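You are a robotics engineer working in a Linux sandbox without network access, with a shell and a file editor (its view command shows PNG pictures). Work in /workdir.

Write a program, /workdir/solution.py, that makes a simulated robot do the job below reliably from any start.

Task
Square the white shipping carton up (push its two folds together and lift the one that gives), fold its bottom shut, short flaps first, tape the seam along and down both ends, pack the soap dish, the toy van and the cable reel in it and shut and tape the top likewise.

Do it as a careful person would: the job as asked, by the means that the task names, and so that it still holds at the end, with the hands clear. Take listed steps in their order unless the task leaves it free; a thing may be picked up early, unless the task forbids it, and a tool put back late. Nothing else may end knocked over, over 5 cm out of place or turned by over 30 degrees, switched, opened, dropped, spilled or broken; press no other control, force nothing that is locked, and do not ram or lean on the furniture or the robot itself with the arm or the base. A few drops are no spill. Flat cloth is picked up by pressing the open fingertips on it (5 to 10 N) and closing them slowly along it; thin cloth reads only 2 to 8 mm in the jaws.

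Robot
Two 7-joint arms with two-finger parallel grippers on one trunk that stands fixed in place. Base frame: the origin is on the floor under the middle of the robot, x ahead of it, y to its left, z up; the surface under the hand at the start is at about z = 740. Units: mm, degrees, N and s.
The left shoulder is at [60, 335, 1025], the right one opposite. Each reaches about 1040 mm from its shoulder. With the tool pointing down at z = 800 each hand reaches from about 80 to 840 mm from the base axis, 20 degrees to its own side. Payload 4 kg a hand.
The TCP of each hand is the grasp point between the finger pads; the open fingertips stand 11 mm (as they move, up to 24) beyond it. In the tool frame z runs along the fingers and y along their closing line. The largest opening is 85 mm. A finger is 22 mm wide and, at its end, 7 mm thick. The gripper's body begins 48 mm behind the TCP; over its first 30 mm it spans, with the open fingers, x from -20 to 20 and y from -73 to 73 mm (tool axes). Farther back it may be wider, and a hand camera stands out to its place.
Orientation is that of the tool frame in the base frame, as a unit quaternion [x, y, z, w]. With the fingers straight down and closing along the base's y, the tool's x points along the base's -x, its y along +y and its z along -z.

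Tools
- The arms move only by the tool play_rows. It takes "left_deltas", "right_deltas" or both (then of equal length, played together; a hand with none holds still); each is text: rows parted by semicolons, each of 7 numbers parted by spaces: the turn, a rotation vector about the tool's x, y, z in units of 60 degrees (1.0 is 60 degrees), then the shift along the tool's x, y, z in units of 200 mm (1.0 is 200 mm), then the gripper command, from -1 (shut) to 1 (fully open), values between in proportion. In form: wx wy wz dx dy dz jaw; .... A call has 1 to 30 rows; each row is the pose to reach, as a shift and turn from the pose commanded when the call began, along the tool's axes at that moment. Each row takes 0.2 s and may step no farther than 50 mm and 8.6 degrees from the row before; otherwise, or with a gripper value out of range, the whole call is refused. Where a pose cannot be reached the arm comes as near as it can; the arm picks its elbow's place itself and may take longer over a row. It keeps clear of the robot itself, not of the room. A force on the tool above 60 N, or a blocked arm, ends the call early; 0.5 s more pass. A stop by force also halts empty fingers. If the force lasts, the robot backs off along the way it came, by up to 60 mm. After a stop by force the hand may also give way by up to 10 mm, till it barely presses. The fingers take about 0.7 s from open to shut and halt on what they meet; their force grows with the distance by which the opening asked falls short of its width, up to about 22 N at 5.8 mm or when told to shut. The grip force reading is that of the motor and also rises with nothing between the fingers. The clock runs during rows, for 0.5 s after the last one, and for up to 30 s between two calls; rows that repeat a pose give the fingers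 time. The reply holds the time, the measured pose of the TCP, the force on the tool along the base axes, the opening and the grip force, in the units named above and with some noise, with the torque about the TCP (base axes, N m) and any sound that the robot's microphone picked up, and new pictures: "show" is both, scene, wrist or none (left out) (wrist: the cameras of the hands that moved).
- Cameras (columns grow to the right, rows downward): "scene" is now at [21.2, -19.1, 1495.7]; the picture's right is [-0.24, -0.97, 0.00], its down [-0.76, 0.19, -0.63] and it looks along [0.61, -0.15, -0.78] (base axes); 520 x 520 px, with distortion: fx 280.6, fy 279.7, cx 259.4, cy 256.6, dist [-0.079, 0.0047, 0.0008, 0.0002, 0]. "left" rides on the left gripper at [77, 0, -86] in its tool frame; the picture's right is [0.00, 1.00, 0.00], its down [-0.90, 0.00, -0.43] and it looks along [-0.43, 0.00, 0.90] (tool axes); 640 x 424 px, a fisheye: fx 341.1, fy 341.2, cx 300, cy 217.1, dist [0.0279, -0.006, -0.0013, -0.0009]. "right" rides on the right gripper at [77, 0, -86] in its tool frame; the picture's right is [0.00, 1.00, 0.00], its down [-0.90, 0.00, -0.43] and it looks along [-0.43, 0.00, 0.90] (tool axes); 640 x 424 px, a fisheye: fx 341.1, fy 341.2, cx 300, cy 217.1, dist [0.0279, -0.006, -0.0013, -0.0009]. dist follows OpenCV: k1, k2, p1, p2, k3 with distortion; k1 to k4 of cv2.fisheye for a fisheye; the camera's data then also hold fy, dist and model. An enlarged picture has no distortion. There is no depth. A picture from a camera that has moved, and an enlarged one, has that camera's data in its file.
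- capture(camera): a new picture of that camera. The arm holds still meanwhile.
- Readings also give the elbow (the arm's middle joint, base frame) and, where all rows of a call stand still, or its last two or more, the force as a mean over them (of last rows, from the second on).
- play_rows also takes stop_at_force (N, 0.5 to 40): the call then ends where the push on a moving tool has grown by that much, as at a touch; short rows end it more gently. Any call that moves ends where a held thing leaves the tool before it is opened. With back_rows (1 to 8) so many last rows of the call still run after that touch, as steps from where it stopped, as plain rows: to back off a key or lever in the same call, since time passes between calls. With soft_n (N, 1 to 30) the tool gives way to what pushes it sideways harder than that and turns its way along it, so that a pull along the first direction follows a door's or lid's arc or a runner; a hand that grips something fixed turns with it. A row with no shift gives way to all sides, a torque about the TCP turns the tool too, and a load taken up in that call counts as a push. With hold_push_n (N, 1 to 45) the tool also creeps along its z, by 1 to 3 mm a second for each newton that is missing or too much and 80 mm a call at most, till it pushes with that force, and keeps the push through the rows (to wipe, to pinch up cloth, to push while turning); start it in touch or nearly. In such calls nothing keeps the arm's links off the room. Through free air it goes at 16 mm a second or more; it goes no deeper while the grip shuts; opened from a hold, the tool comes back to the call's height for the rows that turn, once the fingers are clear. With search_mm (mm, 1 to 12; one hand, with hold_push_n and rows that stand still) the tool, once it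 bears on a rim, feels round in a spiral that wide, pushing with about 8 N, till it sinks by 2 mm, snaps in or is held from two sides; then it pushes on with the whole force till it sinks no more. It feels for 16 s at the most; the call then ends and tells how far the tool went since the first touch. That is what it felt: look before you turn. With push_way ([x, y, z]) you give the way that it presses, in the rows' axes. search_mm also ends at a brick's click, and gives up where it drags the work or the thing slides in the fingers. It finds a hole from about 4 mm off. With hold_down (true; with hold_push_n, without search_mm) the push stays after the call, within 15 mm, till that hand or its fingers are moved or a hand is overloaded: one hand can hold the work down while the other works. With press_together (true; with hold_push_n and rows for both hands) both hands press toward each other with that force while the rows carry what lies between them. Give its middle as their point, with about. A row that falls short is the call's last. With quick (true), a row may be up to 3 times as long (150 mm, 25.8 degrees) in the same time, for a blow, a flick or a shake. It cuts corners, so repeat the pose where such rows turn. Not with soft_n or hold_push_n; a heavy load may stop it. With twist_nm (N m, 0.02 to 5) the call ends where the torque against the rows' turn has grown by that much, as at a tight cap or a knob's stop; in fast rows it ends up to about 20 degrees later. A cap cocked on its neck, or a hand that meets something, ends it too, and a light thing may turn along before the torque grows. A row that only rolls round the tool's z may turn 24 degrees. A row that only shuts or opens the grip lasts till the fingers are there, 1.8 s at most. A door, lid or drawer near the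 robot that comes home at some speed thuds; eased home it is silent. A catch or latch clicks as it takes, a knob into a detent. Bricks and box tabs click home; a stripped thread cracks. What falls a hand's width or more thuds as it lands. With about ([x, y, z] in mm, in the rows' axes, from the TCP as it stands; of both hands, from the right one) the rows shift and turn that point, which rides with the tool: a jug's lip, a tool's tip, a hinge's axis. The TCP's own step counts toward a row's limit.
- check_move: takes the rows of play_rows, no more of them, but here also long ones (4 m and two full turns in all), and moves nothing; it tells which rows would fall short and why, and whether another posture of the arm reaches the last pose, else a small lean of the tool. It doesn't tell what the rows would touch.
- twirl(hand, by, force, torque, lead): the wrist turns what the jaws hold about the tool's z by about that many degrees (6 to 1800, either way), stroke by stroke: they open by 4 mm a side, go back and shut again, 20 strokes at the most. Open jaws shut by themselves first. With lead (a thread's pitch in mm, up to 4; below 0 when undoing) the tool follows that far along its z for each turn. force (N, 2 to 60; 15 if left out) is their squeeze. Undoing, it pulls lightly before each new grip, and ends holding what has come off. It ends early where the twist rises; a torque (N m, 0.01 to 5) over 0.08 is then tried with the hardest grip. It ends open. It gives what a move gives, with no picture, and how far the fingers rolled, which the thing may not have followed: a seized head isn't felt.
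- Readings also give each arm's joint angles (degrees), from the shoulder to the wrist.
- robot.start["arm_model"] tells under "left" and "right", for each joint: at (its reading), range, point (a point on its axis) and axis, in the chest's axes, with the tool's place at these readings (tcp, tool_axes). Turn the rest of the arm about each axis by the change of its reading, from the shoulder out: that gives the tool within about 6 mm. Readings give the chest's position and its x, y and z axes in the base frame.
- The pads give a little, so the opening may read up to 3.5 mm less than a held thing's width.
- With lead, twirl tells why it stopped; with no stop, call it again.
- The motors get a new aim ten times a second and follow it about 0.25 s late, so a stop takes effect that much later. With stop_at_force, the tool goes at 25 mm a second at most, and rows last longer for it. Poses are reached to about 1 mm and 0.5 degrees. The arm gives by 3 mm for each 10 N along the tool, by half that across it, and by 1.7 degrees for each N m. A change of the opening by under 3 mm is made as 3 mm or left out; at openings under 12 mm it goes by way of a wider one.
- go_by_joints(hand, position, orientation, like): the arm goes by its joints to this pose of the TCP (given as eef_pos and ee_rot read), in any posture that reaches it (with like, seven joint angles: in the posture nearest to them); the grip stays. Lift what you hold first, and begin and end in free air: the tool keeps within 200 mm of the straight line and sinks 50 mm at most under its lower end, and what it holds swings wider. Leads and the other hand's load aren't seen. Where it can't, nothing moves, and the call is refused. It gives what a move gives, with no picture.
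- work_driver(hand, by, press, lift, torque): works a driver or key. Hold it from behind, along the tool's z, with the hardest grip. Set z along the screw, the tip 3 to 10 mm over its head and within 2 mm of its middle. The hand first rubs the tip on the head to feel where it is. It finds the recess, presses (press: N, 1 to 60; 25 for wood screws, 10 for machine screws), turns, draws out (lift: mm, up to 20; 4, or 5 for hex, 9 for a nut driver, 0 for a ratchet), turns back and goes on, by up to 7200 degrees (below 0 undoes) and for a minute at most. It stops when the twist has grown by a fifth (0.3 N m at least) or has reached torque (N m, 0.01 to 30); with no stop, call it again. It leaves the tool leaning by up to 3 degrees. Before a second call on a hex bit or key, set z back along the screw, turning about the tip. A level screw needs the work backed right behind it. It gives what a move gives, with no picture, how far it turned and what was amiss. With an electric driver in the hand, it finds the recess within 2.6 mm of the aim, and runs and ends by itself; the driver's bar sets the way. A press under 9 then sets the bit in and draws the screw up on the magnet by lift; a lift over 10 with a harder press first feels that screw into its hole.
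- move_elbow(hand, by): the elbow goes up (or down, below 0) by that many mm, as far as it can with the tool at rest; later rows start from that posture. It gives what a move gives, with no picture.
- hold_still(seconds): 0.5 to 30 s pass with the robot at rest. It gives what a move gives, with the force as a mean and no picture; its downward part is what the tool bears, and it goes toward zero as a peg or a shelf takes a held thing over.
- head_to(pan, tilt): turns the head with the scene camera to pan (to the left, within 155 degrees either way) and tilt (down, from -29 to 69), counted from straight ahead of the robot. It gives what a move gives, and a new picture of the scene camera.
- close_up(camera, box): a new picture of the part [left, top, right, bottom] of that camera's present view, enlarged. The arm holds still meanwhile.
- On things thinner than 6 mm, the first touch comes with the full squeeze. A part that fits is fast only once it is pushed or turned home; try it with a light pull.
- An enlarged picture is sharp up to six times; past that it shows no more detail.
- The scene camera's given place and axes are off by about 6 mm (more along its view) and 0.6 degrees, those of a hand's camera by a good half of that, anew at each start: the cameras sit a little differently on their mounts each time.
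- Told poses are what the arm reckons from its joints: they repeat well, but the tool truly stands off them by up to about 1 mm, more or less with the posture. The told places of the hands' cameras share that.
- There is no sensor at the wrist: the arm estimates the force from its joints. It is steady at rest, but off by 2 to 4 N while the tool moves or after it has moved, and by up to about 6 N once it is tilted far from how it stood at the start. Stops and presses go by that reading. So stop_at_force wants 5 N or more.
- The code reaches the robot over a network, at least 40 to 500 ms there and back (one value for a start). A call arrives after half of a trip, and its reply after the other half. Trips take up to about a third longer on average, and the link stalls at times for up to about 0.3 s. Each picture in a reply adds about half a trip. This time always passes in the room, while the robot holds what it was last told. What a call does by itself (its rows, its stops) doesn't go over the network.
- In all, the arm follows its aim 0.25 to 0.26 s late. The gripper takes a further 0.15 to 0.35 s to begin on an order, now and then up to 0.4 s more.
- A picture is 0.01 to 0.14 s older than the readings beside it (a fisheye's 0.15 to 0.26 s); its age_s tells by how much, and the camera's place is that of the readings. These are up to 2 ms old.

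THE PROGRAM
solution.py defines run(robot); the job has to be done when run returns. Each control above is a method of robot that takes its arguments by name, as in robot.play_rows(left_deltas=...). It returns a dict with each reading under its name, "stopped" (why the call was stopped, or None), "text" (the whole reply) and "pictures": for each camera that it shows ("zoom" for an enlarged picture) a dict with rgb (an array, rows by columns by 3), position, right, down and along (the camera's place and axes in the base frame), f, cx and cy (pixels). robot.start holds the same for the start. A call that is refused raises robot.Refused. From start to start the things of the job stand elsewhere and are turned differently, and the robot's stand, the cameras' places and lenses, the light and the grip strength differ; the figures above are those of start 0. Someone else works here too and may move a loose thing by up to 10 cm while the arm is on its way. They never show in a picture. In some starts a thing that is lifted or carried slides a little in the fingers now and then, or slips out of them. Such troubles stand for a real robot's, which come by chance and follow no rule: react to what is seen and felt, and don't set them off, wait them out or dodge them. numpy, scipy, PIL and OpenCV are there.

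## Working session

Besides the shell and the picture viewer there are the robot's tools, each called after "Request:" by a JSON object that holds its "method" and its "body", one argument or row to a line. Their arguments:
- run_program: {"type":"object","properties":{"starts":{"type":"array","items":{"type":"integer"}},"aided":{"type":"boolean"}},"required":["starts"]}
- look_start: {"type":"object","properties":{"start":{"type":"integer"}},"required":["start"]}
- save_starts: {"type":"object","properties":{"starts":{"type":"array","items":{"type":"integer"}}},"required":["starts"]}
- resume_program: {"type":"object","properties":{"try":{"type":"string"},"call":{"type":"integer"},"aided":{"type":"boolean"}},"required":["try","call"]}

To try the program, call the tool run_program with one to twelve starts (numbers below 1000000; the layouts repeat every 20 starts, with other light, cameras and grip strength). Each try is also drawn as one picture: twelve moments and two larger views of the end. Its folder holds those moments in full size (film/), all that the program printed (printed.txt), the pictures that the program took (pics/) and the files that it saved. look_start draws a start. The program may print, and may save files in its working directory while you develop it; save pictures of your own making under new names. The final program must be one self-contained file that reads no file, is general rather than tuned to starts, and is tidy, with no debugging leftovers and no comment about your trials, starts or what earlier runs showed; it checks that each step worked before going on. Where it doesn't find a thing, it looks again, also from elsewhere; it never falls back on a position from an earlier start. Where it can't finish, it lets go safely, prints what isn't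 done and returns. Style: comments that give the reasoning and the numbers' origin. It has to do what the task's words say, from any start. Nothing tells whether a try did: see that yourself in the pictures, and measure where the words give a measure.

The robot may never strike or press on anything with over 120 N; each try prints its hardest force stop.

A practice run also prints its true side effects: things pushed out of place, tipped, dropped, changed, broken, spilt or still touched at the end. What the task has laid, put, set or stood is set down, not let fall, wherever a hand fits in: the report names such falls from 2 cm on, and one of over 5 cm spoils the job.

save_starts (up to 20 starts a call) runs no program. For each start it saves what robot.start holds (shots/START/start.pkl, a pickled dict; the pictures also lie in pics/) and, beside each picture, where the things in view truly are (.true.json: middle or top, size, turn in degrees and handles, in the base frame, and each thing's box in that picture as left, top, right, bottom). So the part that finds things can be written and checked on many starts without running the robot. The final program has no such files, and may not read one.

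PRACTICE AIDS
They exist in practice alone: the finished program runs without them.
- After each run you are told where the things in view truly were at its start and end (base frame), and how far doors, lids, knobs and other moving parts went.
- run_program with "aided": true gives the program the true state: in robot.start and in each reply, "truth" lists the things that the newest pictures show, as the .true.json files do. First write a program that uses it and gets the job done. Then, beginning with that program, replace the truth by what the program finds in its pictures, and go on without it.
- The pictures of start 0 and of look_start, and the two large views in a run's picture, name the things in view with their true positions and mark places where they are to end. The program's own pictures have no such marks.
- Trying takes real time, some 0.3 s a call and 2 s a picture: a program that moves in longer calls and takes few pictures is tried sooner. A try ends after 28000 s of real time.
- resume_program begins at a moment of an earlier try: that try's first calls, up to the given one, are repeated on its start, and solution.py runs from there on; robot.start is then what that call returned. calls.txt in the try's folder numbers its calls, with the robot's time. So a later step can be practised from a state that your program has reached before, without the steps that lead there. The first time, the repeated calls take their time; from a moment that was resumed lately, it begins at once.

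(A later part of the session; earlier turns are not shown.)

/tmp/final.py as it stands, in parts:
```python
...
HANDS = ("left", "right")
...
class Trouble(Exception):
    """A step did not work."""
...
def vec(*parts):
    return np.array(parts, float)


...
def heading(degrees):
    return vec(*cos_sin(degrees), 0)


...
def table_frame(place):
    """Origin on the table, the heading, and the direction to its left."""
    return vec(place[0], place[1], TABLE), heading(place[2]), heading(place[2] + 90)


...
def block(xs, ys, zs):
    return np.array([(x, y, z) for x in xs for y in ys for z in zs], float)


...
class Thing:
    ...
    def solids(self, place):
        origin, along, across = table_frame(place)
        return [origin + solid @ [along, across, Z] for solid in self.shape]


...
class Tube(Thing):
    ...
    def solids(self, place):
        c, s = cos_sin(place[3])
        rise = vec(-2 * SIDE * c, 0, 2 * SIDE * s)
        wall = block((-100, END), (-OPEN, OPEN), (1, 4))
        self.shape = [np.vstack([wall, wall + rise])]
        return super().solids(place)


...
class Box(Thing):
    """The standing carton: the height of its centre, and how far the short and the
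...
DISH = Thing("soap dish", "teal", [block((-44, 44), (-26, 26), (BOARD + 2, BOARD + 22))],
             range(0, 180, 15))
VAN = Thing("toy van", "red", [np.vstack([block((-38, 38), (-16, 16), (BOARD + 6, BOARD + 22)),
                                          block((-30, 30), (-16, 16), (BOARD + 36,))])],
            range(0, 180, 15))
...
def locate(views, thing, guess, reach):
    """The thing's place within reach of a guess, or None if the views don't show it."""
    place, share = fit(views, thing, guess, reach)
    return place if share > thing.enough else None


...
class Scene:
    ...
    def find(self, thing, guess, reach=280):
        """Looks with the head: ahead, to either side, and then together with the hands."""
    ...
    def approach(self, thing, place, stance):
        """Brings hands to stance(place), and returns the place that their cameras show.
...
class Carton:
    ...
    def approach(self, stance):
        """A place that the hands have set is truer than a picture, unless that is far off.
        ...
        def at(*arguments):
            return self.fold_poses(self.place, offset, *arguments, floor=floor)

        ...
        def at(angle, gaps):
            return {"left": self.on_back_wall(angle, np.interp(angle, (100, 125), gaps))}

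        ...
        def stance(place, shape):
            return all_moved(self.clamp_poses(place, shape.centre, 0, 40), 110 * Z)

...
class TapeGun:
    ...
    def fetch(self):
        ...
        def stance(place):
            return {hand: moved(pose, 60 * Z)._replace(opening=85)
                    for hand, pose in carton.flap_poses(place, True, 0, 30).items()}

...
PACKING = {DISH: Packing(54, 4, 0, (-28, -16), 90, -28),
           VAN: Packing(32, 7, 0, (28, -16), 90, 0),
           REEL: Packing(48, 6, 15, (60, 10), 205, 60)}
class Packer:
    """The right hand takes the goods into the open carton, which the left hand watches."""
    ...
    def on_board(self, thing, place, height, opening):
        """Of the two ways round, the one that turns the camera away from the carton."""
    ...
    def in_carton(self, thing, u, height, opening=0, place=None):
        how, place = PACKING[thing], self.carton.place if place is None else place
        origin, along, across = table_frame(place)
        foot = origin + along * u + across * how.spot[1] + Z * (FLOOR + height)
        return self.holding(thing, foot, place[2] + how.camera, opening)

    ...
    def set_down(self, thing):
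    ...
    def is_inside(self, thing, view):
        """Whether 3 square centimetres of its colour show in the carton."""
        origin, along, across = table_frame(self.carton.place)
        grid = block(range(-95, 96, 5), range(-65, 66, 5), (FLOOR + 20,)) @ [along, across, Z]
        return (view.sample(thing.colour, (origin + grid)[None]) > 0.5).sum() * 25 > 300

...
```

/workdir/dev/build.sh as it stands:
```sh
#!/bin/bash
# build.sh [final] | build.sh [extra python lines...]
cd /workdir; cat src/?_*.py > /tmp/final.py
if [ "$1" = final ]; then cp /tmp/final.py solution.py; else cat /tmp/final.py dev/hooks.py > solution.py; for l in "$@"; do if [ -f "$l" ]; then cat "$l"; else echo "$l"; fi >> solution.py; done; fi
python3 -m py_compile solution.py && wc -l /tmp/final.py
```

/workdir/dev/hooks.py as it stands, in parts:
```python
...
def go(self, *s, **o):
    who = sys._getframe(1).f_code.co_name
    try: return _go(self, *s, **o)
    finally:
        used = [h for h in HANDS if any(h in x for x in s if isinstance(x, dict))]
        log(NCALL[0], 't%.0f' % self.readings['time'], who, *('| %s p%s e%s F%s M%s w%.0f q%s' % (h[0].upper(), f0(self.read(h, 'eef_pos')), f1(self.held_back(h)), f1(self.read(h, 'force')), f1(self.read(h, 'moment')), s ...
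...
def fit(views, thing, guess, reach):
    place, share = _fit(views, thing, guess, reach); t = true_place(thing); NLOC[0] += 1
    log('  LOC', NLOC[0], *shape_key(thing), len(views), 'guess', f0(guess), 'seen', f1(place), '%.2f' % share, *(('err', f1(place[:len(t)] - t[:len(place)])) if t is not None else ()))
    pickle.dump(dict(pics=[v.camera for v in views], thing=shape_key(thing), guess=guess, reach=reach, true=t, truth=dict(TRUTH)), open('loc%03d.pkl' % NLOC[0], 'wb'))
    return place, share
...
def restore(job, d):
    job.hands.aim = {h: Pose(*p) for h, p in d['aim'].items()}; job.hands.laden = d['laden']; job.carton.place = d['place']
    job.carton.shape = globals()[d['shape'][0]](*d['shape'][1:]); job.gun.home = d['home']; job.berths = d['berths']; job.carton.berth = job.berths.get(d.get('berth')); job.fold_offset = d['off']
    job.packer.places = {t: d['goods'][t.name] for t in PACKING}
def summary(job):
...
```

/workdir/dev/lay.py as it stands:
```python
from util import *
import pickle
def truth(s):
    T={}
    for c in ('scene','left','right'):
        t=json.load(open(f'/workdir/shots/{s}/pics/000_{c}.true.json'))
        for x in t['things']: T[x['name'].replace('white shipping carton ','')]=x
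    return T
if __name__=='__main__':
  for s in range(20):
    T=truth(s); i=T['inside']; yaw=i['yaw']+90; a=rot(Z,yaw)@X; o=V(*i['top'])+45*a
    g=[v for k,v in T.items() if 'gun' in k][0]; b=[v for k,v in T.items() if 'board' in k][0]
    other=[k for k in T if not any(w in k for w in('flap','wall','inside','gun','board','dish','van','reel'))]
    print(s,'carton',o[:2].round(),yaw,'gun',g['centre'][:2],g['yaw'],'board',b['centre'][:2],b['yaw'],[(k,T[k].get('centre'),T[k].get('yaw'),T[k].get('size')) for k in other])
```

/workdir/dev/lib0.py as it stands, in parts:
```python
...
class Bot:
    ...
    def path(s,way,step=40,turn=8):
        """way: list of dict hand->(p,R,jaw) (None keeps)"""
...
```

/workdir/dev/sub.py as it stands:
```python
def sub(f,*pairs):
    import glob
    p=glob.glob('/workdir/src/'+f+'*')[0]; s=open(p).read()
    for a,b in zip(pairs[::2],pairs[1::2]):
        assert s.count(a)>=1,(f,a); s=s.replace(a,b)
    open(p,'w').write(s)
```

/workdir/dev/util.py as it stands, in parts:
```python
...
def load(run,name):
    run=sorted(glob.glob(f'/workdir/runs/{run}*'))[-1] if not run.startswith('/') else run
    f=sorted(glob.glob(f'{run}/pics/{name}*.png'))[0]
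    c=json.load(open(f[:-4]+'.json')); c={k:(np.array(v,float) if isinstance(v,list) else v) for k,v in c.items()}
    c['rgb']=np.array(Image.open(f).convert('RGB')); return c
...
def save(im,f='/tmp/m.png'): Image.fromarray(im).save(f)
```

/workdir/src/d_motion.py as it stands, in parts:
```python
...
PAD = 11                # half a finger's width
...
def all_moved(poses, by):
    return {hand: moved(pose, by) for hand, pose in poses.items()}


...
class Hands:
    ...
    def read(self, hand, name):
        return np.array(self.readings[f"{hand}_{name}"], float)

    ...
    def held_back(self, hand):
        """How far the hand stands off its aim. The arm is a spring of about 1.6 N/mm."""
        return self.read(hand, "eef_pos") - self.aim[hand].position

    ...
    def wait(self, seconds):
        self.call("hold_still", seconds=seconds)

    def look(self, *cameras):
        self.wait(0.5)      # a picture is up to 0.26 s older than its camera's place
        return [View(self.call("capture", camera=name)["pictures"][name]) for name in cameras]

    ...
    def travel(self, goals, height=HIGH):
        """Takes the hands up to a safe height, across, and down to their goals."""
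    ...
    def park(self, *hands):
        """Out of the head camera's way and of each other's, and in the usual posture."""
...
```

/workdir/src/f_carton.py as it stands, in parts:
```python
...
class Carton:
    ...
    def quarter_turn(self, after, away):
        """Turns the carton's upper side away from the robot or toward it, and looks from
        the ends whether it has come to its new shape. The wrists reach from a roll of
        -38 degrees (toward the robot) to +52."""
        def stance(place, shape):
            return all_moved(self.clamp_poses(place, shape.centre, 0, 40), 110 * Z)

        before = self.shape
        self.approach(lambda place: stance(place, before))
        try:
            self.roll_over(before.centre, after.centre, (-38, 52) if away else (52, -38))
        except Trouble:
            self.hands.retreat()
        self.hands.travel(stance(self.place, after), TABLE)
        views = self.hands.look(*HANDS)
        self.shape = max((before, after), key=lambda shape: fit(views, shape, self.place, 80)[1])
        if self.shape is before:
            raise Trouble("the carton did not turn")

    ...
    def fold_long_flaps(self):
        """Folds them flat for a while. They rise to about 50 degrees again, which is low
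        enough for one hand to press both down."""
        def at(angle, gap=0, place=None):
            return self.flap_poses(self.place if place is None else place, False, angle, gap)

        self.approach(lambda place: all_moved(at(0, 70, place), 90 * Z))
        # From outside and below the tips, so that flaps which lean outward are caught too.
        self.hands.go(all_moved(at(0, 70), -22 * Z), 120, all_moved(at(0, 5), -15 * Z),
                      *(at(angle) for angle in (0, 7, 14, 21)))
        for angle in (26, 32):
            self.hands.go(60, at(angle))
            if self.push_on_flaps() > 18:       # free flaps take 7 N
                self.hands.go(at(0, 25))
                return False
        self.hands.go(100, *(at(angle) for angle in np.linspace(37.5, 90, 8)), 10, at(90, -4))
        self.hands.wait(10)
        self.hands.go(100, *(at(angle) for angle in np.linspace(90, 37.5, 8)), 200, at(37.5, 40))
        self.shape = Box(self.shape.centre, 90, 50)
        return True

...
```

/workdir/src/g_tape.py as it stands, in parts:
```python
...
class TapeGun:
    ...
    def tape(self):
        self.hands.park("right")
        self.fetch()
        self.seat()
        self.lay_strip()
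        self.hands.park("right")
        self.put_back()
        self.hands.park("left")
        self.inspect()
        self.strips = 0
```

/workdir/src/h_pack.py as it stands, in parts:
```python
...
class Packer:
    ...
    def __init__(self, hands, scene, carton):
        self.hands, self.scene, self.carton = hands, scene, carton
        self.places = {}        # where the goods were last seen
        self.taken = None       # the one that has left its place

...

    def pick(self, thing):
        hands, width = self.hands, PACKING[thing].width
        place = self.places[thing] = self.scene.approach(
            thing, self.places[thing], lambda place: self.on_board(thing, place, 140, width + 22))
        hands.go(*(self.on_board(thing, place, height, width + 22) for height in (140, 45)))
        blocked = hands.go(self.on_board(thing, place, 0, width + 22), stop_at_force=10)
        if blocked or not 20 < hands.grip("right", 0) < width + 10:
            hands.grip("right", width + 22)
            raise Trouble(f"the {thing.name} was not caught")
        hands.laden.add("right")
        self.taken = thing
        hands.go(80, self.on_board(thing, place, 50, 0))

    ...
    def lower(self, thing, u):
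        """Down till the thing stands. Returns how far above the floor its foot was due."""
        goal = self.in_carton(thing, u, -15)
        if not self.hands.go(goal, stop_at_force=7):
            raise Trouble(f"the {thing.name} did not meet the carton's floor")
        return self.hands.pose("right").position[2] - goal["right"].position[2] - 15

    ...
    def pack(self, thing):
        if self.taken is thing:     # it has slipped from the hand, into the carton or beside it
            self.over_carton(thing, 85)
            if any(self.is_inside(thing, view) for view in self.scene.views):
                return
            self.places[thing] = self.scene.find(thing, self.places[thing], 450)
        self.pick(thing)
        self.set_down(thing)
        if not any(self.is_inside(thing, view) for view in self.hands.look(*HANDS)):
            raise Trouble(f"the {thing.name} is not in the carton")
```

```bash
cd /workdir
grep -n "== 9" -A40 runs/041_start10/log.txt | cut -c1-230 | head -80; cat dev/sub.py; ls runs/041_start10 | head -80 | tr '\n' ' '
```

```text
185:== 9 pack the soap dish
186-198 t450 travel | R p[470 -328 913] e[0.6 -0.1 0.3] F[0.8 -1.3 0.1] M[0.2 0.1 0.0] w76 q[-3 23 -5 105 3 53 -114]
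187-  LOC 28 soap dish 1 guess [470 -328 69] seen [497.1 -344.4 72.4] 1.00 err [2.1 -1.4 -0.6]
188-201 t454 travel | R p[497 -344 913] e[-0.0 0.7 0.3] F[2.5 -2.6 0.8] M[0.3 0.3 0.1] w76 q[-5 26 -5 100 3 55 -109]
189-  LOC 29 soap dish 1 guess [497 -344 72] seen [497.2 -343.8 72.3] 1.00 err [2.2 -0.8 -0.7]
190-204 t457 pick | R p[497 -344 818] e[-0.1 0.2 -0.1] F[2.0 -1.0 0.3] M[0.2 0.3 0.0] w76 q[-5 35 -5 106 5 40 -111]
191-   TEXT 205 stopped in row 2 (right hand): the force on the tool changed by as much as was asked; the commanded pose now lies on the row's line, as far along as the tool got
192-205 t459 pick | R p[498 -345 796] e[0.0 0.0 0.0] F[1.3 -2.3 0.2] M[0.4 0.0 -0.0] w85 q[-5 37 -4 107 5 36 -110]
193-206 t460 grip | R p[500 -345 799] e[1.4 0.2 3.3] F[1.7 -2.0 2.7] M[0.3 -0.3 -0.1] w77 q[-5 37 -4 107 5 36 -110]
194-!! TROUBLE 207 run:1456 attempt:1357 pack:1275 pick:1217 the soap dish was not caught
195-208 t463 retreat | L p[399 431 1139] e[-0.3 0.1 0.4] F[0.6 -2.3 -2.7] M[0.4 0.1 -0.2] w0 q[-38 6 -25 83 3 91 14] | R p[497 -344 837] e[-1.0 0.7 1.1] F[1.9 -1.3 0.6] M[0.4 0.1 -0.1] w76 q[-5 33 -4 105 4 42 -110]
196-209 t468 travel | R p[401 -331 1102] e[0.7 -0.6 2.0] F[1.4 -0.8 -0.9] M[0.2 0.2 -0.1] w76 q[-17 5 -19 92 2 84 -1]
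197-210 t470 travel | L p[401 430 1101] e[0.6 -0.1 1.3] F[-0.4 -0.9 -1.9] M[0.2 0.0 -0.1] w0 q[-38 7 -24 90 3 84 14]
198-211 t474 travel | L p[455 201 969] e[0.0 0.0 0.7] F[-1.3 0.3 -1.1] M[0.0 -0.1 -0.0] w0 q[-13 20 -23 103 -12 57 -92] | R p[454 -91 970] e[-1.3 0.2 2.1] F[1.1 -1.9 0.8] M[0.2 0.0 0.1] w0 q[-8 26 -40 98 0 54 63]
199-  LOC 30 Box 53.5 0 -40 2 guess [455 55 90] seen [454.3 63.0 92.0] 0.52 err [0.3 7.4 2.0]
200-215 t483 travel | R p[497 -343 913] e[-0.1 0.4 0.3] F[0.2 -2.5 0.4] M[0.5 -0.1 0.1] w76 q[1 26 5 100 -3 55 -103]
201-  LOC 31 soap dish 1 guess [497 -344 72] seen [497.4 -344.2 72.5] 1.00 err [2.4 -1.2 -0.5]
202-218 t486 pick | R p[497 -344 819] e[-0.4 0.2 0.9] F[1.1 -1.3 1.6] M[0.2 0.1 0.1] w76 q[1 35 4 106 -4 40 -101]
203-   TEXT 219 stopped in row 2 (right hand): the force on the tool changed by as much as was asked; the commanded pose now lies on the row's line, as far along as the tool got
204-219 t488 pick | R p[500 -345 795] e[0.0 0.0 0.0] F[0.1 -2.7 0.6] M[0.4 0.2 -0.0] w77 q[1 37 5 108 -5 34 -101]
205-220 t489 grip | R p[500 -345 796] e[0.7 0.1 1.1] F[-0.2 -1.8 1.9] M[0.3 0.1 0.0] w77 q[1 37 5 108 -5 35 -101]
206-!! TROUBLE 221 run:1456 attempt:1357 pack:1275 pick:1217 the soap dish was not caught
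207-222 t492 retreat | L p[456 214 1007] e[0.5 -0.3 -0.3] F[-1.1 -0.4 -1.9] M[0.1 -0.1 -0.2] w0 q[-14 17 -23 99 -13 64 -92] | R p[500 -345 836] e[1.3 0.1 0.5] F[1.6 -1.1 0.6] M[0.1 0.2 -0.0] w76 q[2 32 6 106 -4 41 -101]
208-223 t497 travel | R p[402 -330 1100] e[1.9 -0.1 0.2] F[2.5 -1.5 0.6] M[0.3 0.3 0.2] w76 q[-5 4 -5 92 0 84 -0]
209-224 t499 JOINTS right [401 -330 1100] [-31 6 -34 92 3 84 -3]
210-225 t503 travel | L p[400 430 1100] e[-0.2 -0.2 0.0] F[0.5 -0.7 -2.2] M[0.1 0.0 -0.2] w0 q[-36 7 -22 90 2 84 14]
211-226 t507 travel | L p[449 209 968] e[-0.2 -0.2 0.1] F[-2.3 -0.5 0.6] M[0.2 -0.3 -0.1] w0 q[-14 18 -22 105 -14 56 -92] | R p[459 -83 968] e[-0.2 0.6 -0.0] F[0.9 -1.8 -1.0] M[0.2 0.1 0.1] w0 q[-15 32 -55 96 13 55 52]
212-  LOC 32 Box 53.5 0 -40 2 guess [454 63 92] seen [456.0 59.6 91.2] 0.47 err [2.0 4.0 1.2]
213-230 t516 travel | R p[498 -344 913] e[0.5 -0.2 0.1] F[1.0 -2.8 0.3] M[0.3 0.1 -0.0] w77 q[-6 26 -6 100 4 55 -109]
214-  LOC 33 soap dish 1 guess [497 -344 72] seen [497.3 -344.3 72.4] 1.00 err [2.3 -1.3 -0.6]
215-233 t519 pick | R p[497 -344 818] e[-0.1 -0.1 0.1] F[1.8 -2.5 1.3] M[0.3 0.1 0.0] w77 q[-6 35 -6 106 6 39 -111]
216-   TEXT 234 stopped in row 2 (right hand): the force on the tool changed by as much as was asked; the commanded pose now lies on the row's line, as far along as the tool got
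217-234 t521 pick | R p[501 -346 794] e[0.0 0.0 0.0] F[0.7 -1.7 2.1] M[0.3 0.2 0.1] w77 q[-5 37 -5 108 6 34 -111]
218-235 t523 grip | R p[502 -346 795] e[0.4 0.2 0.5] F[1.1 -2.4 0.8] M[0.4 0.2 0.1] w76 q[-5 37 -5 108 6 34 -111]
219-!! TROUBLE 236 run:1456 attempt:1357 pack:1275 pick:1217 the soap dish was not caught
220-237 t526 retreat | L p[448 222 1007] e[-0.3 0.0 0.4] F[-0.5 -0.5 -1.7] M[-0.1 -0.1 -0.1] w0 q[-15 15 -22 101 -14 63 -91] | R p[500 -346 835] e[0.2 -0.4 1.0] F[1.2 -2.1 -0.1] M[0.2 0.1 0.1] w77 q[-6 33 -5 106 5 40 -110]
221-238 t530 travel | R p[402 -330 1101] e[1.6 0.0 1.4] F[2.0 -1.7 -0.7] M[0.3 0.3 0.0] w77 q[-18 5 -19 92 2 84 -2]
222-239 t534 travel | L p[399 430 1100] e[-0.8 0.4 0.1] F[0.9 -0.7 -0.9] M[0.1 0.2 -0.1] w0 q[-35 7 -20 90 2 84 14]
223-240 t538 travel | L p[449 209 968] e[-0.1 -0.7 -0.0] F[-0.4 -1.1 -0.5] M[0.3 -0.1 -0.1] w0 q[-13 18 -21 105 -14 56 -92] | R p[460 -83 969] e[0.4 0.1 0.9] F[1.1 -1.6 0.3] M[0.3 -0.0 0.1] w0 q[-8 28 -42 96 2 54 62]
224-  LOC 34 Box 53.5 0 -40 2 guess [454 63 92] seen [455.6 59.7 91.1] 0.46 err [1.6 4.1 1.1]
225-244 t547 travel | R p[498 -345 914] e[0.5 -0.6 0.4] F[0.8 -1.5 0.6] M[0.3 0.1 -0.0] w76 q[1 26 4 100 -2 55 -103]
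def sub(f,*pairs):
    import glob
    p=glob.glob('/workdir/src/'+f+'*')[0]; s=open(p).read()
    for a,b in zip(pairs[::2],pairs[1::2]):
        assert s.count(a)>=1,(f,a); s=s.replace(a,b)
    open(p,'w').write(s)
calls.txt film film.png loc001.pkl loc002.pkl loc003.pkl loc004.pkl loc005.pkl loc006.pkl loc007.pkl loc008.pkl loc009.pkl loc010.pkl loc011.pkl loc012.pkl loc013.pkl loc014.pkl loc015.pkl loc016.pkl loc017.pkl loc018.pkl loc019.pkl loc020.pkl loc021.pkl loc022.pkl loc023.pkl loc024.pkl loc025.pkl loc026.pkl loc027.pkl loc028.pkl loc029.pkl loc030.pkl loc031.pkl loc032.pkl loc033.pkl loc034.pkl loc035.pkl loc036.pkl loc037.pkl loc038.pkl loc039.pkl loc040.pkl loc041.pkl loc042.pkl loc043.pkl loc044.pkl loc045.pkl loc046.pkl loc047.pkl log.txt pics printed.txt solution.py state01.pkl state02.pkl state03.pkl state04.pkl state05.pkl state06.pkl state07.pkl state08.pkl state09.pkl state10.pkl 
```

```bash
cd /workdir && cat dev/mock.py; cat dev/mont.py; nproc; free -g
```

```text
"""kinematic mock: python errors, joint limits, clearances. usage: mock.py start..."""
import os,sys,re,pickle,collections; sys.path.insert(0,'/workdir/dev')
import lib0; from lay import truth
import numpy as np, glob
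src=''.join(open(f).read() for f in sorted(glob.glob('/workdir/src/?_*.py')))
exec(src.replace('raise Trouble(f"{control}','raise  Trouble(f"{control}').replace('raise Trouble(','str('))
np.set_printoptions(precision=0,suppress=True,linewidth=200)
def seg(a,b,r,n=8): return [(*(a+(b-a)*t),r) for t in np.linspace(0,1,n)]
def hand(p,R,w):
    S=[(83,0,-101,15),(-36,0,-102,19),(55,28,-153,20),(55,-28,-153,20),(0,50,-78,18),(0,-50,-78,18),(0,w/2+16,-30,15),(0,-w/2-16,-30,15)]
    return [(*(p+R@vec(*s[:3])),s[3]) for s in S]+seg(p-R[:,2]*105,p-R[:,2]*310,39)
def fingers(p,R,w): return [(*(p+R@vec(0,s*(w/2+5),z)),9) for s in(-1,1) for z in (fingertip(w)-9,-5)]
def gunpts(o,Rg):
    S=[(x,-17,0,14) for x in range(-145,0,20)]+[(38+28*cos_sin(a)[0],9.5+28*cos_sin(a)[1],0,27) for a in range(0,360,45)]+[(100,-25,0,24),(135,-45,0,18)]
    return [(*(o+Rg@vec(*s[:3])),s[3]) for s in S]
def dist(A,B):
    A=np.array(A);B=np.array(B); return (np.linalg.norm(A[:,None,:3]-B[None,:,:3],axis=2)-A[:,None,3]-B[None,:,3]).min()
def quad(A,o,e1,e2):
    A=np.array(A); d=A[:,:3]-o; a=np.clip(d@e1/(e1@e1),0,1); b=np.clip(d@e2/(e2@e2),0,1)
    return (np.linalg.norm(d-a[:,None]*e1-b[:,None]*e2,axis=1)-A[:,3]).min()
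class Mock:
    class Refused(Exception): pass
    def __init__(s,n):
        s.start=pickle.load(open(f'/workdir/shots/{n}/start.pkl','rb')); s.T={**truth((n+20)%40),**truth(n)}
        s.arm={h:lib0.Arm(s.start,h) for h in HANDS}; s.q={h:s.arm[h].q0.copy() for h in HANDS}
        s.cmd={h:(np.array(s.start[h+'_eef_pos']),Rotation.from_quat(s.start[h+'_ee_rot']).as_matrix(),85) for h in HANDS}
        s.t=0; s.calls=0; s.worst={}; s.step=''; s.job=None; s.pts={h:s.arm[h].fk(s.q[h])[2] for h in HANDS}
    def reply(s,text=''):
        s.calls+=1; r=dict(stopped=None,text=text,time=s.t,pictures=s.start['pictures'])
        for h in HANDS:
            p,R,w=s.cmd[h]; r.update({h+'_eef_pos':p,h+'_ee_rot':Rotation.from_matrix(R).as_quat(),h+'_grip_width':w or 22,h+'_force':[0,0,0],h+'_moment':[0,0,0],h+'_elbow':s.pts[h][3],h+'_joint angles':s.q[h]})
        return r
    def note(s,k,v,lim):
        if v<lim:
            f=sys._getframe(1); 
            while f.f_code.co_name not in('go',): f=f.f_back
            key=(s.step,k); 
            if v<s.worst.get(key,(999,))[0]: s.worst[key]=(round(v),f.f_back.f_code.co_name,f.f_back.f_back.f_code.co_name,f.f_back.f_back.f_back.f_code.co_name,*(str(s.cmd[h][0])+str(s.q[h]) for h in HANDS if h in k or 'right' not in k and h=='left'))
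    def check(s):
        H={h:hand(*s.cmd[h]) for h in HANDS}; F={h:fingers(*s.cmd[h]) for h in HANDS}
        A={h:seg(s.pts[h][1],s.pts[h][3],48,10)+seg(s.pts[h][3],s.pts[h][5],44,8) for h in HANDS}; G=[]
        if 'left' in s.job.hands.laden and s.cmd['left'][0][2]>900:
            p,R,_=s.cmd['left']; Rg=R@hand_on_gun(38)[1].T; G=gunpts(p-Rg@SEATED_AT,Rg)
        s.note('armarm',dist(H['left']+A['left']+G,H['right']+A['right']),25)
        if G: s.note('gun-fingers',dist(G,F['right']),15); s.note('gun-ownarm',dist(G,A['left']),15)
        l=s.T.get('carton leaflet'); al=H['left']+H['right']+F['left']+F['right']+G+A['left']+A['right']
        if l:
            d=heading(l['yaw']); n=np.cross(Z,d); n*=-np.sign(n[0]); c=vec(*l['centre'][:2],740)
            s.note('leaflet',min(quad(al,c-d*210+n*96*k,d*420,-n*96*k+Z*265) for k in(1,-1)),25)
        if 'left' not in s.job.hands.laden and 'tape' not in s.step:
            g=s.T.get('blue tape gun')
            if g: s.note('gun',dist(H['left']+F['left'],gunpts(vec(*g['centre']),turn_by(Z*g['yaw']))),12)
        s.note('table',min(a[2]-a[3] for a in H['left']+H['right'])-740,20)
        c=s.job.carton
        if isinstance(c.shape,Box) and 'turn' not in s.step and 'move' not in s.step:
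            o,u,n=c.frame(); body=H['left']+H['right']; m=999
            for out,span,half,hinge,ang in((u,n*SIDE,END,SHORT_HINGE,c.shape.short),(n,u*END,SIDE,LONG_HINGE,c.shape.long)):
                for k in(1,-1):
                    m=min(m,quad(body,o+k*out*half-span+Z*hinge,2*span,-Z*100)); cc,ss=cos_sin(ang)
                    if not('flaps' in s.step and (('short' in s.step)==(out is u))): m=min(m,quad(body,o+k*out*half-span+Z*hinge,2*span,70*(Z*cc-k*out*ss)))
            s.note('carton',m-2,6)
    def play_rows(s,**a):
        rows={h:[[float(v) for v in r.split()] for r in a[h+'_deltas'].split(';')] for h in HANDS if h+'_deltas' in a}
        base=dict(s.cmd); n=len(next(iter(rows.values()))); assert n<=30
        for i in range(n):
            for h in rows:
                r=np.array(rows[h][i]); p0,R0,_=base[h]; p=p0+R0@r[3:6]*200; R=R0@turn_by(r[:3]*60); pp,RR,_=s.cmd[h]
                assert np.linalg.norm(p-pp)<=50 and np.linalg.norm(turn_of(RR.T@R))<=8.6,(np.linalg.norm(p-pp),np.linalg.norm(turn_of(RR.T@R)))
                s.cmd[h]=(p,R,(r[6]+1)*42.5); q=s.q[h].copy(); q[2]+=np.clip(0.15*((-35 if h=='left' else -35)-q[2]),-4,4)*0
                s.q[h],e=s.arm[h].ik(p,R,q,it=25); s.pts[h]=s.arm[h].fk(s.q[h])[2]
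                s.note('ik-'+h,-e,-3); s.note('wrist-'+h,np.linalg.norm(p-R[:,2]*310-SHOULDER[h]),258); s.note('j7-'+h,175-abs(s.q[h][6]),8)
            s.t+=.2; s.check()
        s.t+=.7; r=s.reply('heard: rip'+(' snap' if sys._getframe(3).f_code.co_name=='cut' else ''))
        if 'stop_at_force' in a and sys._getframe(3).f_code.co_name=='lower': r['stopped']='as much as was asked'
        return r
    def go_by_joints(s,hand,position,orientation,like):
        R=Rotation.from_quat(orientation).as_matrix(); s.cmd[hand]=(np.array(position),R,s.cmd[hand][2]); s.q[hand],e=s.arm[hand].ik(np.array(position),R,np.array(like,float),it=100); s.pts[hand]=s.arm[hand].fk(s.q[hand])[2]; return s.reply()
    def hold_still(s,seconds): s.t+=seconds+.2; return s.reply()
    def capture(s,camera): s.t+=.3; return s.reply()
    def head_to(s,**a): s.t+=1; return s.reply()
def one(n):
    global locate,fit
    fit=lambda views,shape,place,reach:(place,0 if shape is job.carton.shape else 1)
    m=Mock(n); job=m.job=Job(m); Carton.feel_table=lambda s,p:(0,0)
    def locate(views,thing,guess,reach):
        if isinstance(thing,HeldGun): m.k=getattr(m,'k',0)+1; return vec(0,0,0 if m.k%2 else 38,0)
        if thing.name!='carton':
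            t=m.T.get('blue tape gun' if thing is GUN else thing.name); return vec(*t['centre'][:2],t['yaw']) if t else vec(450,400,0)
        if isinstance(thing,Tube) and guess[3]==2 and reach>200: i=m.T['inside']; y=wrap(i['yaw']+180); return vec(*(vec(*i['top'])+45*heading(y-90))[:2],y,2)
        return np.array(guess)
    o=[]
    for name,berth,step in job.steps():
        m.step='move '+name
        if berth: job.carton.bring_to(job.berths[berth])
        m.step=name+(' turn' if 'stand' in name or 'lay it' in name else ''); step()
    o.append(f'{n}: t={m.t:.0f} calls={m.calls} {job.berths} off={job.fold_offset}')
    return o[0],m.worst
if __name__=='__main__':
    from multiprocessing import Pool
    ns=[int(a) for a in sys.argv[1:]] or list(range(20)); agg=collections.defaultdict(list)
    for n,(o,w) in zip(ns,Pool(8).map(one,ns)):
        for k,v in w.items(): agg[k].append((v[0],n,*v[1:]))
    for k,v in agg.items(): 
        if re.search(os.environ.get('K','.'),k[1]): print(k,len(v),*sorted(v)[:int(os.environ.get('N',1))],sep='\n     ' if 'N' in os.environ else ' ')
import sys,glob
from PIL import Image, ImageDraw
# usage: mont.py run cols scale pattern...
run=sorted(glob.glob(f'/workdir/runs/{sys.argv[1]}*'))[-1]; cols=int(sys.argv[2]); sc=float(sys.argv[3])
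fs=[]
for p in sys.argv[4:]:
    fs+=sorted(glob.glob(f'{run}/{p}' if '/' in p or p.endswith('.png') else f'{run}/pics/{p}*.png'))
ims=[Image.open(f).convert('RGB') for f in fs]
ims=[i.resize((int(i.width*sc),int(i.height*sc)),Image.LANCZOS) for i in ims]
w=max(i.width for i in ims); h=max(i.height for i in ims)
W=Image.new('RGB',(w*cols,h*((len(ims)+cols-1)//cols)))
for k,(i,f) in enumerate(zip(ims,fs)):
    W.paste(i,((k%cols)*w,(k//cols)*h)); ImageDraw.Draw(W).text(((k%cols)*w+3,(k//cols)*h+3),f.split('/')[-1][:-4],fill=(255,0,255))
W.save('/tmp/m.png'); print(len(fs),W.size)
2
               total        used        free      shared  buff/cache   available
Mem:               3           0           3           0           0           3
Swap:              0           0           0
```

```bash
cd /workdir && ls runs/041_start10/pics | tail -12 | tr '\n' ' '; python3 - <<'E'
import pickle
from PIL import Image
d=pickle.load(open('/workdir/runs/041_start10/loc029.pkl','rb'))
Image.fromarray(d['pics'][0]['rgb']).resize((1280,848),Image.LANCZOS).save('/tmp/m.png')
for k in ('soap dish','toy van','cable reel'): print(d['truth'].get(k))
print([k for k in d['truth']])
print({k:v for k,v in d['truth'].items() if 'board' in k})
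E
```

```text
367_right.json 367_right.png 371_right.json 371_right.png 384_left.json 384_left.png 385_right.json 385_right.png 388_right.json 388_right.png 394_scene.json 394_scene.png {'name': 'soap dish', 'centre': [495.0, -343.0, 760.0], 'size': [90.0, 54.0, 22.0], 'yaw': 73.0, 'tilt': 0, 'foot_top_z': [749.0, 771.0]}
{'name': 'toy van', 'centre': [553.0, -350.0, 767.0], 'size': [76.0, 39.0, 36.0], 'yaw': 70.0, 'tilt': 0, 'foot_top_z': [749.0, 785.0]}
{'name': 'cable reel', 'centre': [624.0, -375.0, 764.0], 'size': [48.0, 48.0, 30.0], 'yaw': 70.0, 'tilt': 0, 'foot_top_z': [749.0, 779.0]}
['white shipping carton', 'soap dish', 'inside', 'toy van', 'cable reel', 'back top flap', 'right top flap', 'left top flap', 'back wall', 'front top flap', 'right wall', 'left wall', 'back bottom flap', 'right bottom flap', 'left bottom flap', 'front bottom flap', 'picking board', 'blue tape gun']
{'picking board': {'name': 'picking board', 'centre': [553.0, -350.0, 744.0], 'size': [160.0, 260.0, 9.0], 'yaw': 70.0, 'tilt': 0, 'foot_top_z': [740.0, 749.0]}}
```

View /tmp/m.png

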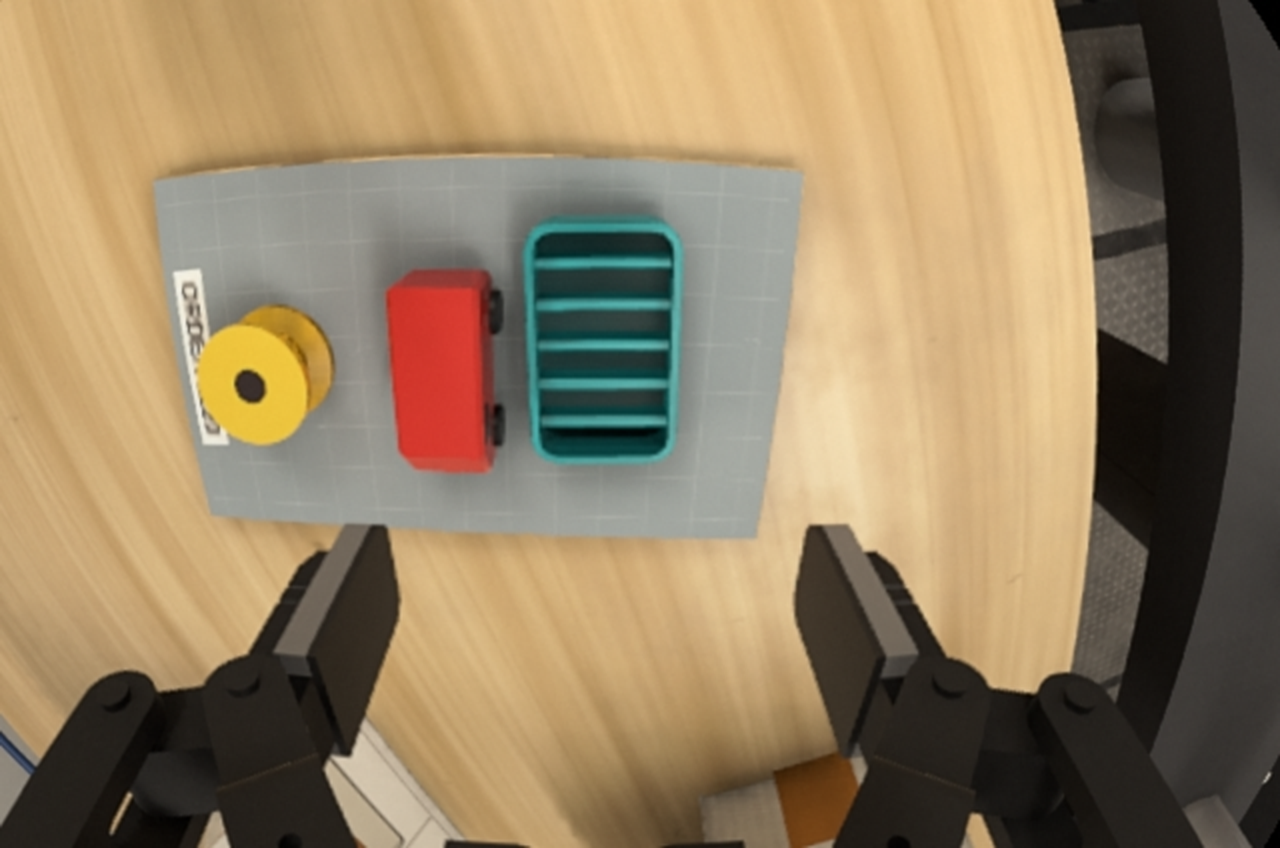

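```bash
cd /workdir && python3 - <<'E'
import sys; sys.path.insert(0,'/workdir/dev')
from sub import sub
sub('f','''        before = self.shape
        self.approach(lambda place: stance(place, before))
''','''        def likeness(shape):
            """Part of the wrong shape fits too, but only some centimetres aside."""
            place, share = fit(views, shape, self.place, 80)
            return share - np.linalg.norm(place[:2] - self.place[:2]) / 100

        before = self.shape
        self.approach(lambda place: stance(place, before))
''','''key=lambda shape: fit(views, shape, self.place, 80)[1])''','key=likeness)',
'''        self.hands.wait(10)
        self.hands.go(100, *(at(angle) for angle in np.linspace(90, 37.5, 8)), 200, at(37.5, 40))
        self.shape = Box(self.shape.centre, 90, 50)
''','''        flat = all(1.5 < self.hands.held_back(hand)[2] < 7.5 for hand in HANDS)
        self.hands.wait(10)
        self.hands.go(100, *(at(angle) for angle in np.linspace(90, 37.5, 8)), 200, at(37.5, 40))
        self.shape = Box(self.shape.centre, 90, 50)
        if not flat:
            raise Trouble("the long flaps did not both lie flat")
''')
sub('g','''        self.hands.park("right")
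        self.fetch()''','''        self.hands.park(*HANDS)
        self.fetch()''')
sub('h','''        self.places = {}        # where the goods were last seen''','''        self.places = {}        # where the goods that are still to pack were last seen''',
'''    def pick(self, thing):
        hands, width = self.hands, PACKING[thing].width
        place = self.places[thing] = self.scene.approach(
            thing, self.places[thing], lambda place: self.on_board(thing, place, 140, width + 22))
''','''    def hover(self, thing, opening):
        """Looks at a thing and at its neighbours from above, and returns its place."""
        self.places[thing] = self.scene.approach(
            thing, self.places[thing], lambda place: self.on_board(thing, place, 140, opening))
        for other in self.places.keys() - {thing}:
            seen = locate(self.scene.views, other, self.places[other], 120)
            if seen is not None:
                self.places[other] = seen
        return self.places[thing]

    def has_room(self, thing, place, opening):
        """Whether the fingers, 12.5 mm thick, keep 5 mm from the other goods."""
        origin, along, across = table_frame(place)
        outside = opening / 2 + 12.5
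        corners = origin + block((-PAD, 0, PAD), (-outside, outside), (0,)) @ [along, across, Z]
        hulls = [cv2.convexHull(other.solids(self.places[other])[0][:, :2].astype(np.float32))
                 for other in self.places.keys() - {thing}]
        return all(cv2.pointPolygonTest(hull, (x, y), True) < -5
                   for hull in hulls for x, y, _ in corners)

    def push_out(self, thing, place):
        """Pushes a crowded thing along its length, with half-open fingers against its end,
        till they will fit beside it."""
        hands, width = self.hands, PACKING[thing].width
        behind = thing.shape[0][:, 0].max() + PAD + 10
        for shift in sorted(range(-85, 86, 10), key=abs):
            way = np.sign(shift) * heading(place[2])
            start, end = place - behind * way, place + abs(shift) * way
            if self.has_room(thing, start, width - 22) and self.has_room(thing, end, width + 22):
                break
        else:
            raise Trouble(f"there is no room round the {thing.name}")
        low = self.on_board(thing, start, 0, width - 22)
        hands.travel(all_moved(low, 50 * Z))
        if hands.go(low, stop_at_force=10):
            raise Trouble(f"there is no room behind the {thing.name}")
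        hands.go(40, all_moved(low, (abs(shift) + 15) * way), all_moved(low, abs(shift) * way))
        self.places[thing] = end

    def pick(self, thing):
        hands, width = self.hands, PACKING[thing].width
        place = self.hover(thing, width + 22)
        if not self.has_room(thing, place, width + 22):
            self.push_out(thing, place)
            place = self.hover(thing, width + 22)
''',
'''        goal = self.in_carton(thing, u, -15)''','''        goal = self.in_carton(thing, u, -25)''',
'''- goal["right"].position[2] - 15''','''- goal["right"].position[2] - 25''',
'''            if any(self.is_inside(thing, view) for view in self.scene.views):
                return
            self.places[thing] = self.scene.find(thing, self.places[thing], 450)
        self.pick(thing)
        self.set_down(thing)
        if not any(self.is_inside(thing, view) for view in self.hands.look(*HANDS)):
            raise Trouble(f"the {thing.name} is not in the carton")
''','''            if any(self.is_inside(thing, view) for view in self.scene.views):
                del self.places[thing]
                return
            self.places[thing] = self.scene.find(thing, self.places[thing], 450)
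        self.pick(thing)
        self.set_down(thing)
        if not any(self.is_inside(thing, view) for view in self.hands.look(*HANDS)):
            raise Trouble(f"the {thing.name} is not in the carton")
        del self.places[thing]
''')
s=open('dev/hooks.py').read().replace("{t: d['goods'][t.name] for t in PACKING}","{t: d['goods'][t.name] for t in PACKING if t.name in d['goods']}")
open('dev/hooks.py','w').write(s)
E
cat > dev/res.py <<'E'
import sys,pickle,base64,glob
run=glob.glob(f'/workdir/runs/{sys.argv[1]}')[0]; n=int(sys.argv[2])
d=pickle.load(open(f'{run}/state{n:02d}.pkl','rb'))
print('RESUME=%r'%base64.b64encode(pickle.dumps(d[:2])).decode()); print(d[2],file=sys.stderr)
E
cat > /tmp/gaps.py <<'E'
import sys,glob; sys.path.insert(0,'/workdir/dev')
from lay import truth
exec(''.join(open(f).read() for f in sorted(glob.glob('/workdir/src/?_*.py'))))
for n in range(20):
    T={**truth((n+20)%40),**truth(n)}; p=Packer(None,None,None)
    try: p.places={t:vec(*T[t.name]['centre'][:2],T[t.name]['yaw']) for t in PACKING}
    except KeyError: print(n,'?'); continue
    o=[]
    for t in (DISH,VAN):
        w=PACKING[t].width+22; k=w
        while p.has_room(t,p.places[t],k) and k<200: k+=2
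        o.append((k-w)/2); del p.places[t]
    print(n,o,T['picking board']['centre'],T['picking board']['yaw'])
E
python3 /tmp/gaps.py; grep -n "done 8" runs/041_start10/log.txt; sed -n 190,200p runs/041_start10/calls.txt | cut -c1-100
```

```text
0 [14.0, 7.0] [523.0, -286.0, 744.0] -170.0
1 [14.0, 6.0] [473.0, -240.0, 744.0] -121.0
2 [14.0, 6.0] [517.0, -181.0, 744.0] -105.0
3 [14.0, 6.0] [607.0, -135.0, 744.0] -97.0
4 [13.0, 7.0] [470.0, -252.0, 744.0] 7.0
5 [14.0, 7.0] [492.0, -175.0, 744.0] -61.0
6 [13.0, 7.0] [440.0, -359.0, 744.0] 177.0
7 [13.0, 7.0] [588.0, -240.0, 744.0] -122.0
8 [14.0, 7.0] [416.0, -326.0, 744.0] -170.0
9 [14.0, 7.0] [572.0, -276.0, 744.0] 10.0
10 [14.0, 7.0] [553.0, -350.0, 744.0] 70.0
11 [14.0, 7.0] [512.0, -199.0, 744.0] -80.0
12 [14.0, 6.0] [420.0, -180.0, 744.0] -8.0
13 [14.0, 7.0] [550.0, -333.0, 744.0] 39.0
14 [14.0, 7.0] [462.0, -183.0, 744.0] -37.0
15 [14.0, 7.0] [489.0, -314.0, 744.0] 3.0
16 [13.0, 7.0] [416.0, -229.0, 744.0] 53.0
17 [14.0, 7.0] [482.0, -151.0, 744.0] 6.0
18 [14.0, 6.0] [607.0, -297.0, 744.0] 94.0
19 [14.0, 7.0] [427.0, -305.0, 744.0] -102.0
184:-- done 8 call 196 t439 bbf=90 btf=-41 fbf=90 ftf=-42 lbf=90 lw=87 rbf=90 err[1 -1 0]
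190 423.2 s capture
191 423.6 s capture
192 427.9 s play_rows
193 430.7 s hold_still
194 433.4 s play_rows
195 439.3 s play_rows
196 439.6 s capture
197 446.7 s play_rows
198 449.6 s play_rows
199 450.9 s hold_still
200 451.2 s capture
```

```bash
cd /workdir && dev/build.sh && K=zzz python3 dev/mock.py 10 3 2>&1 | tail -5
```

```text
1424 /tmp/final.py
```

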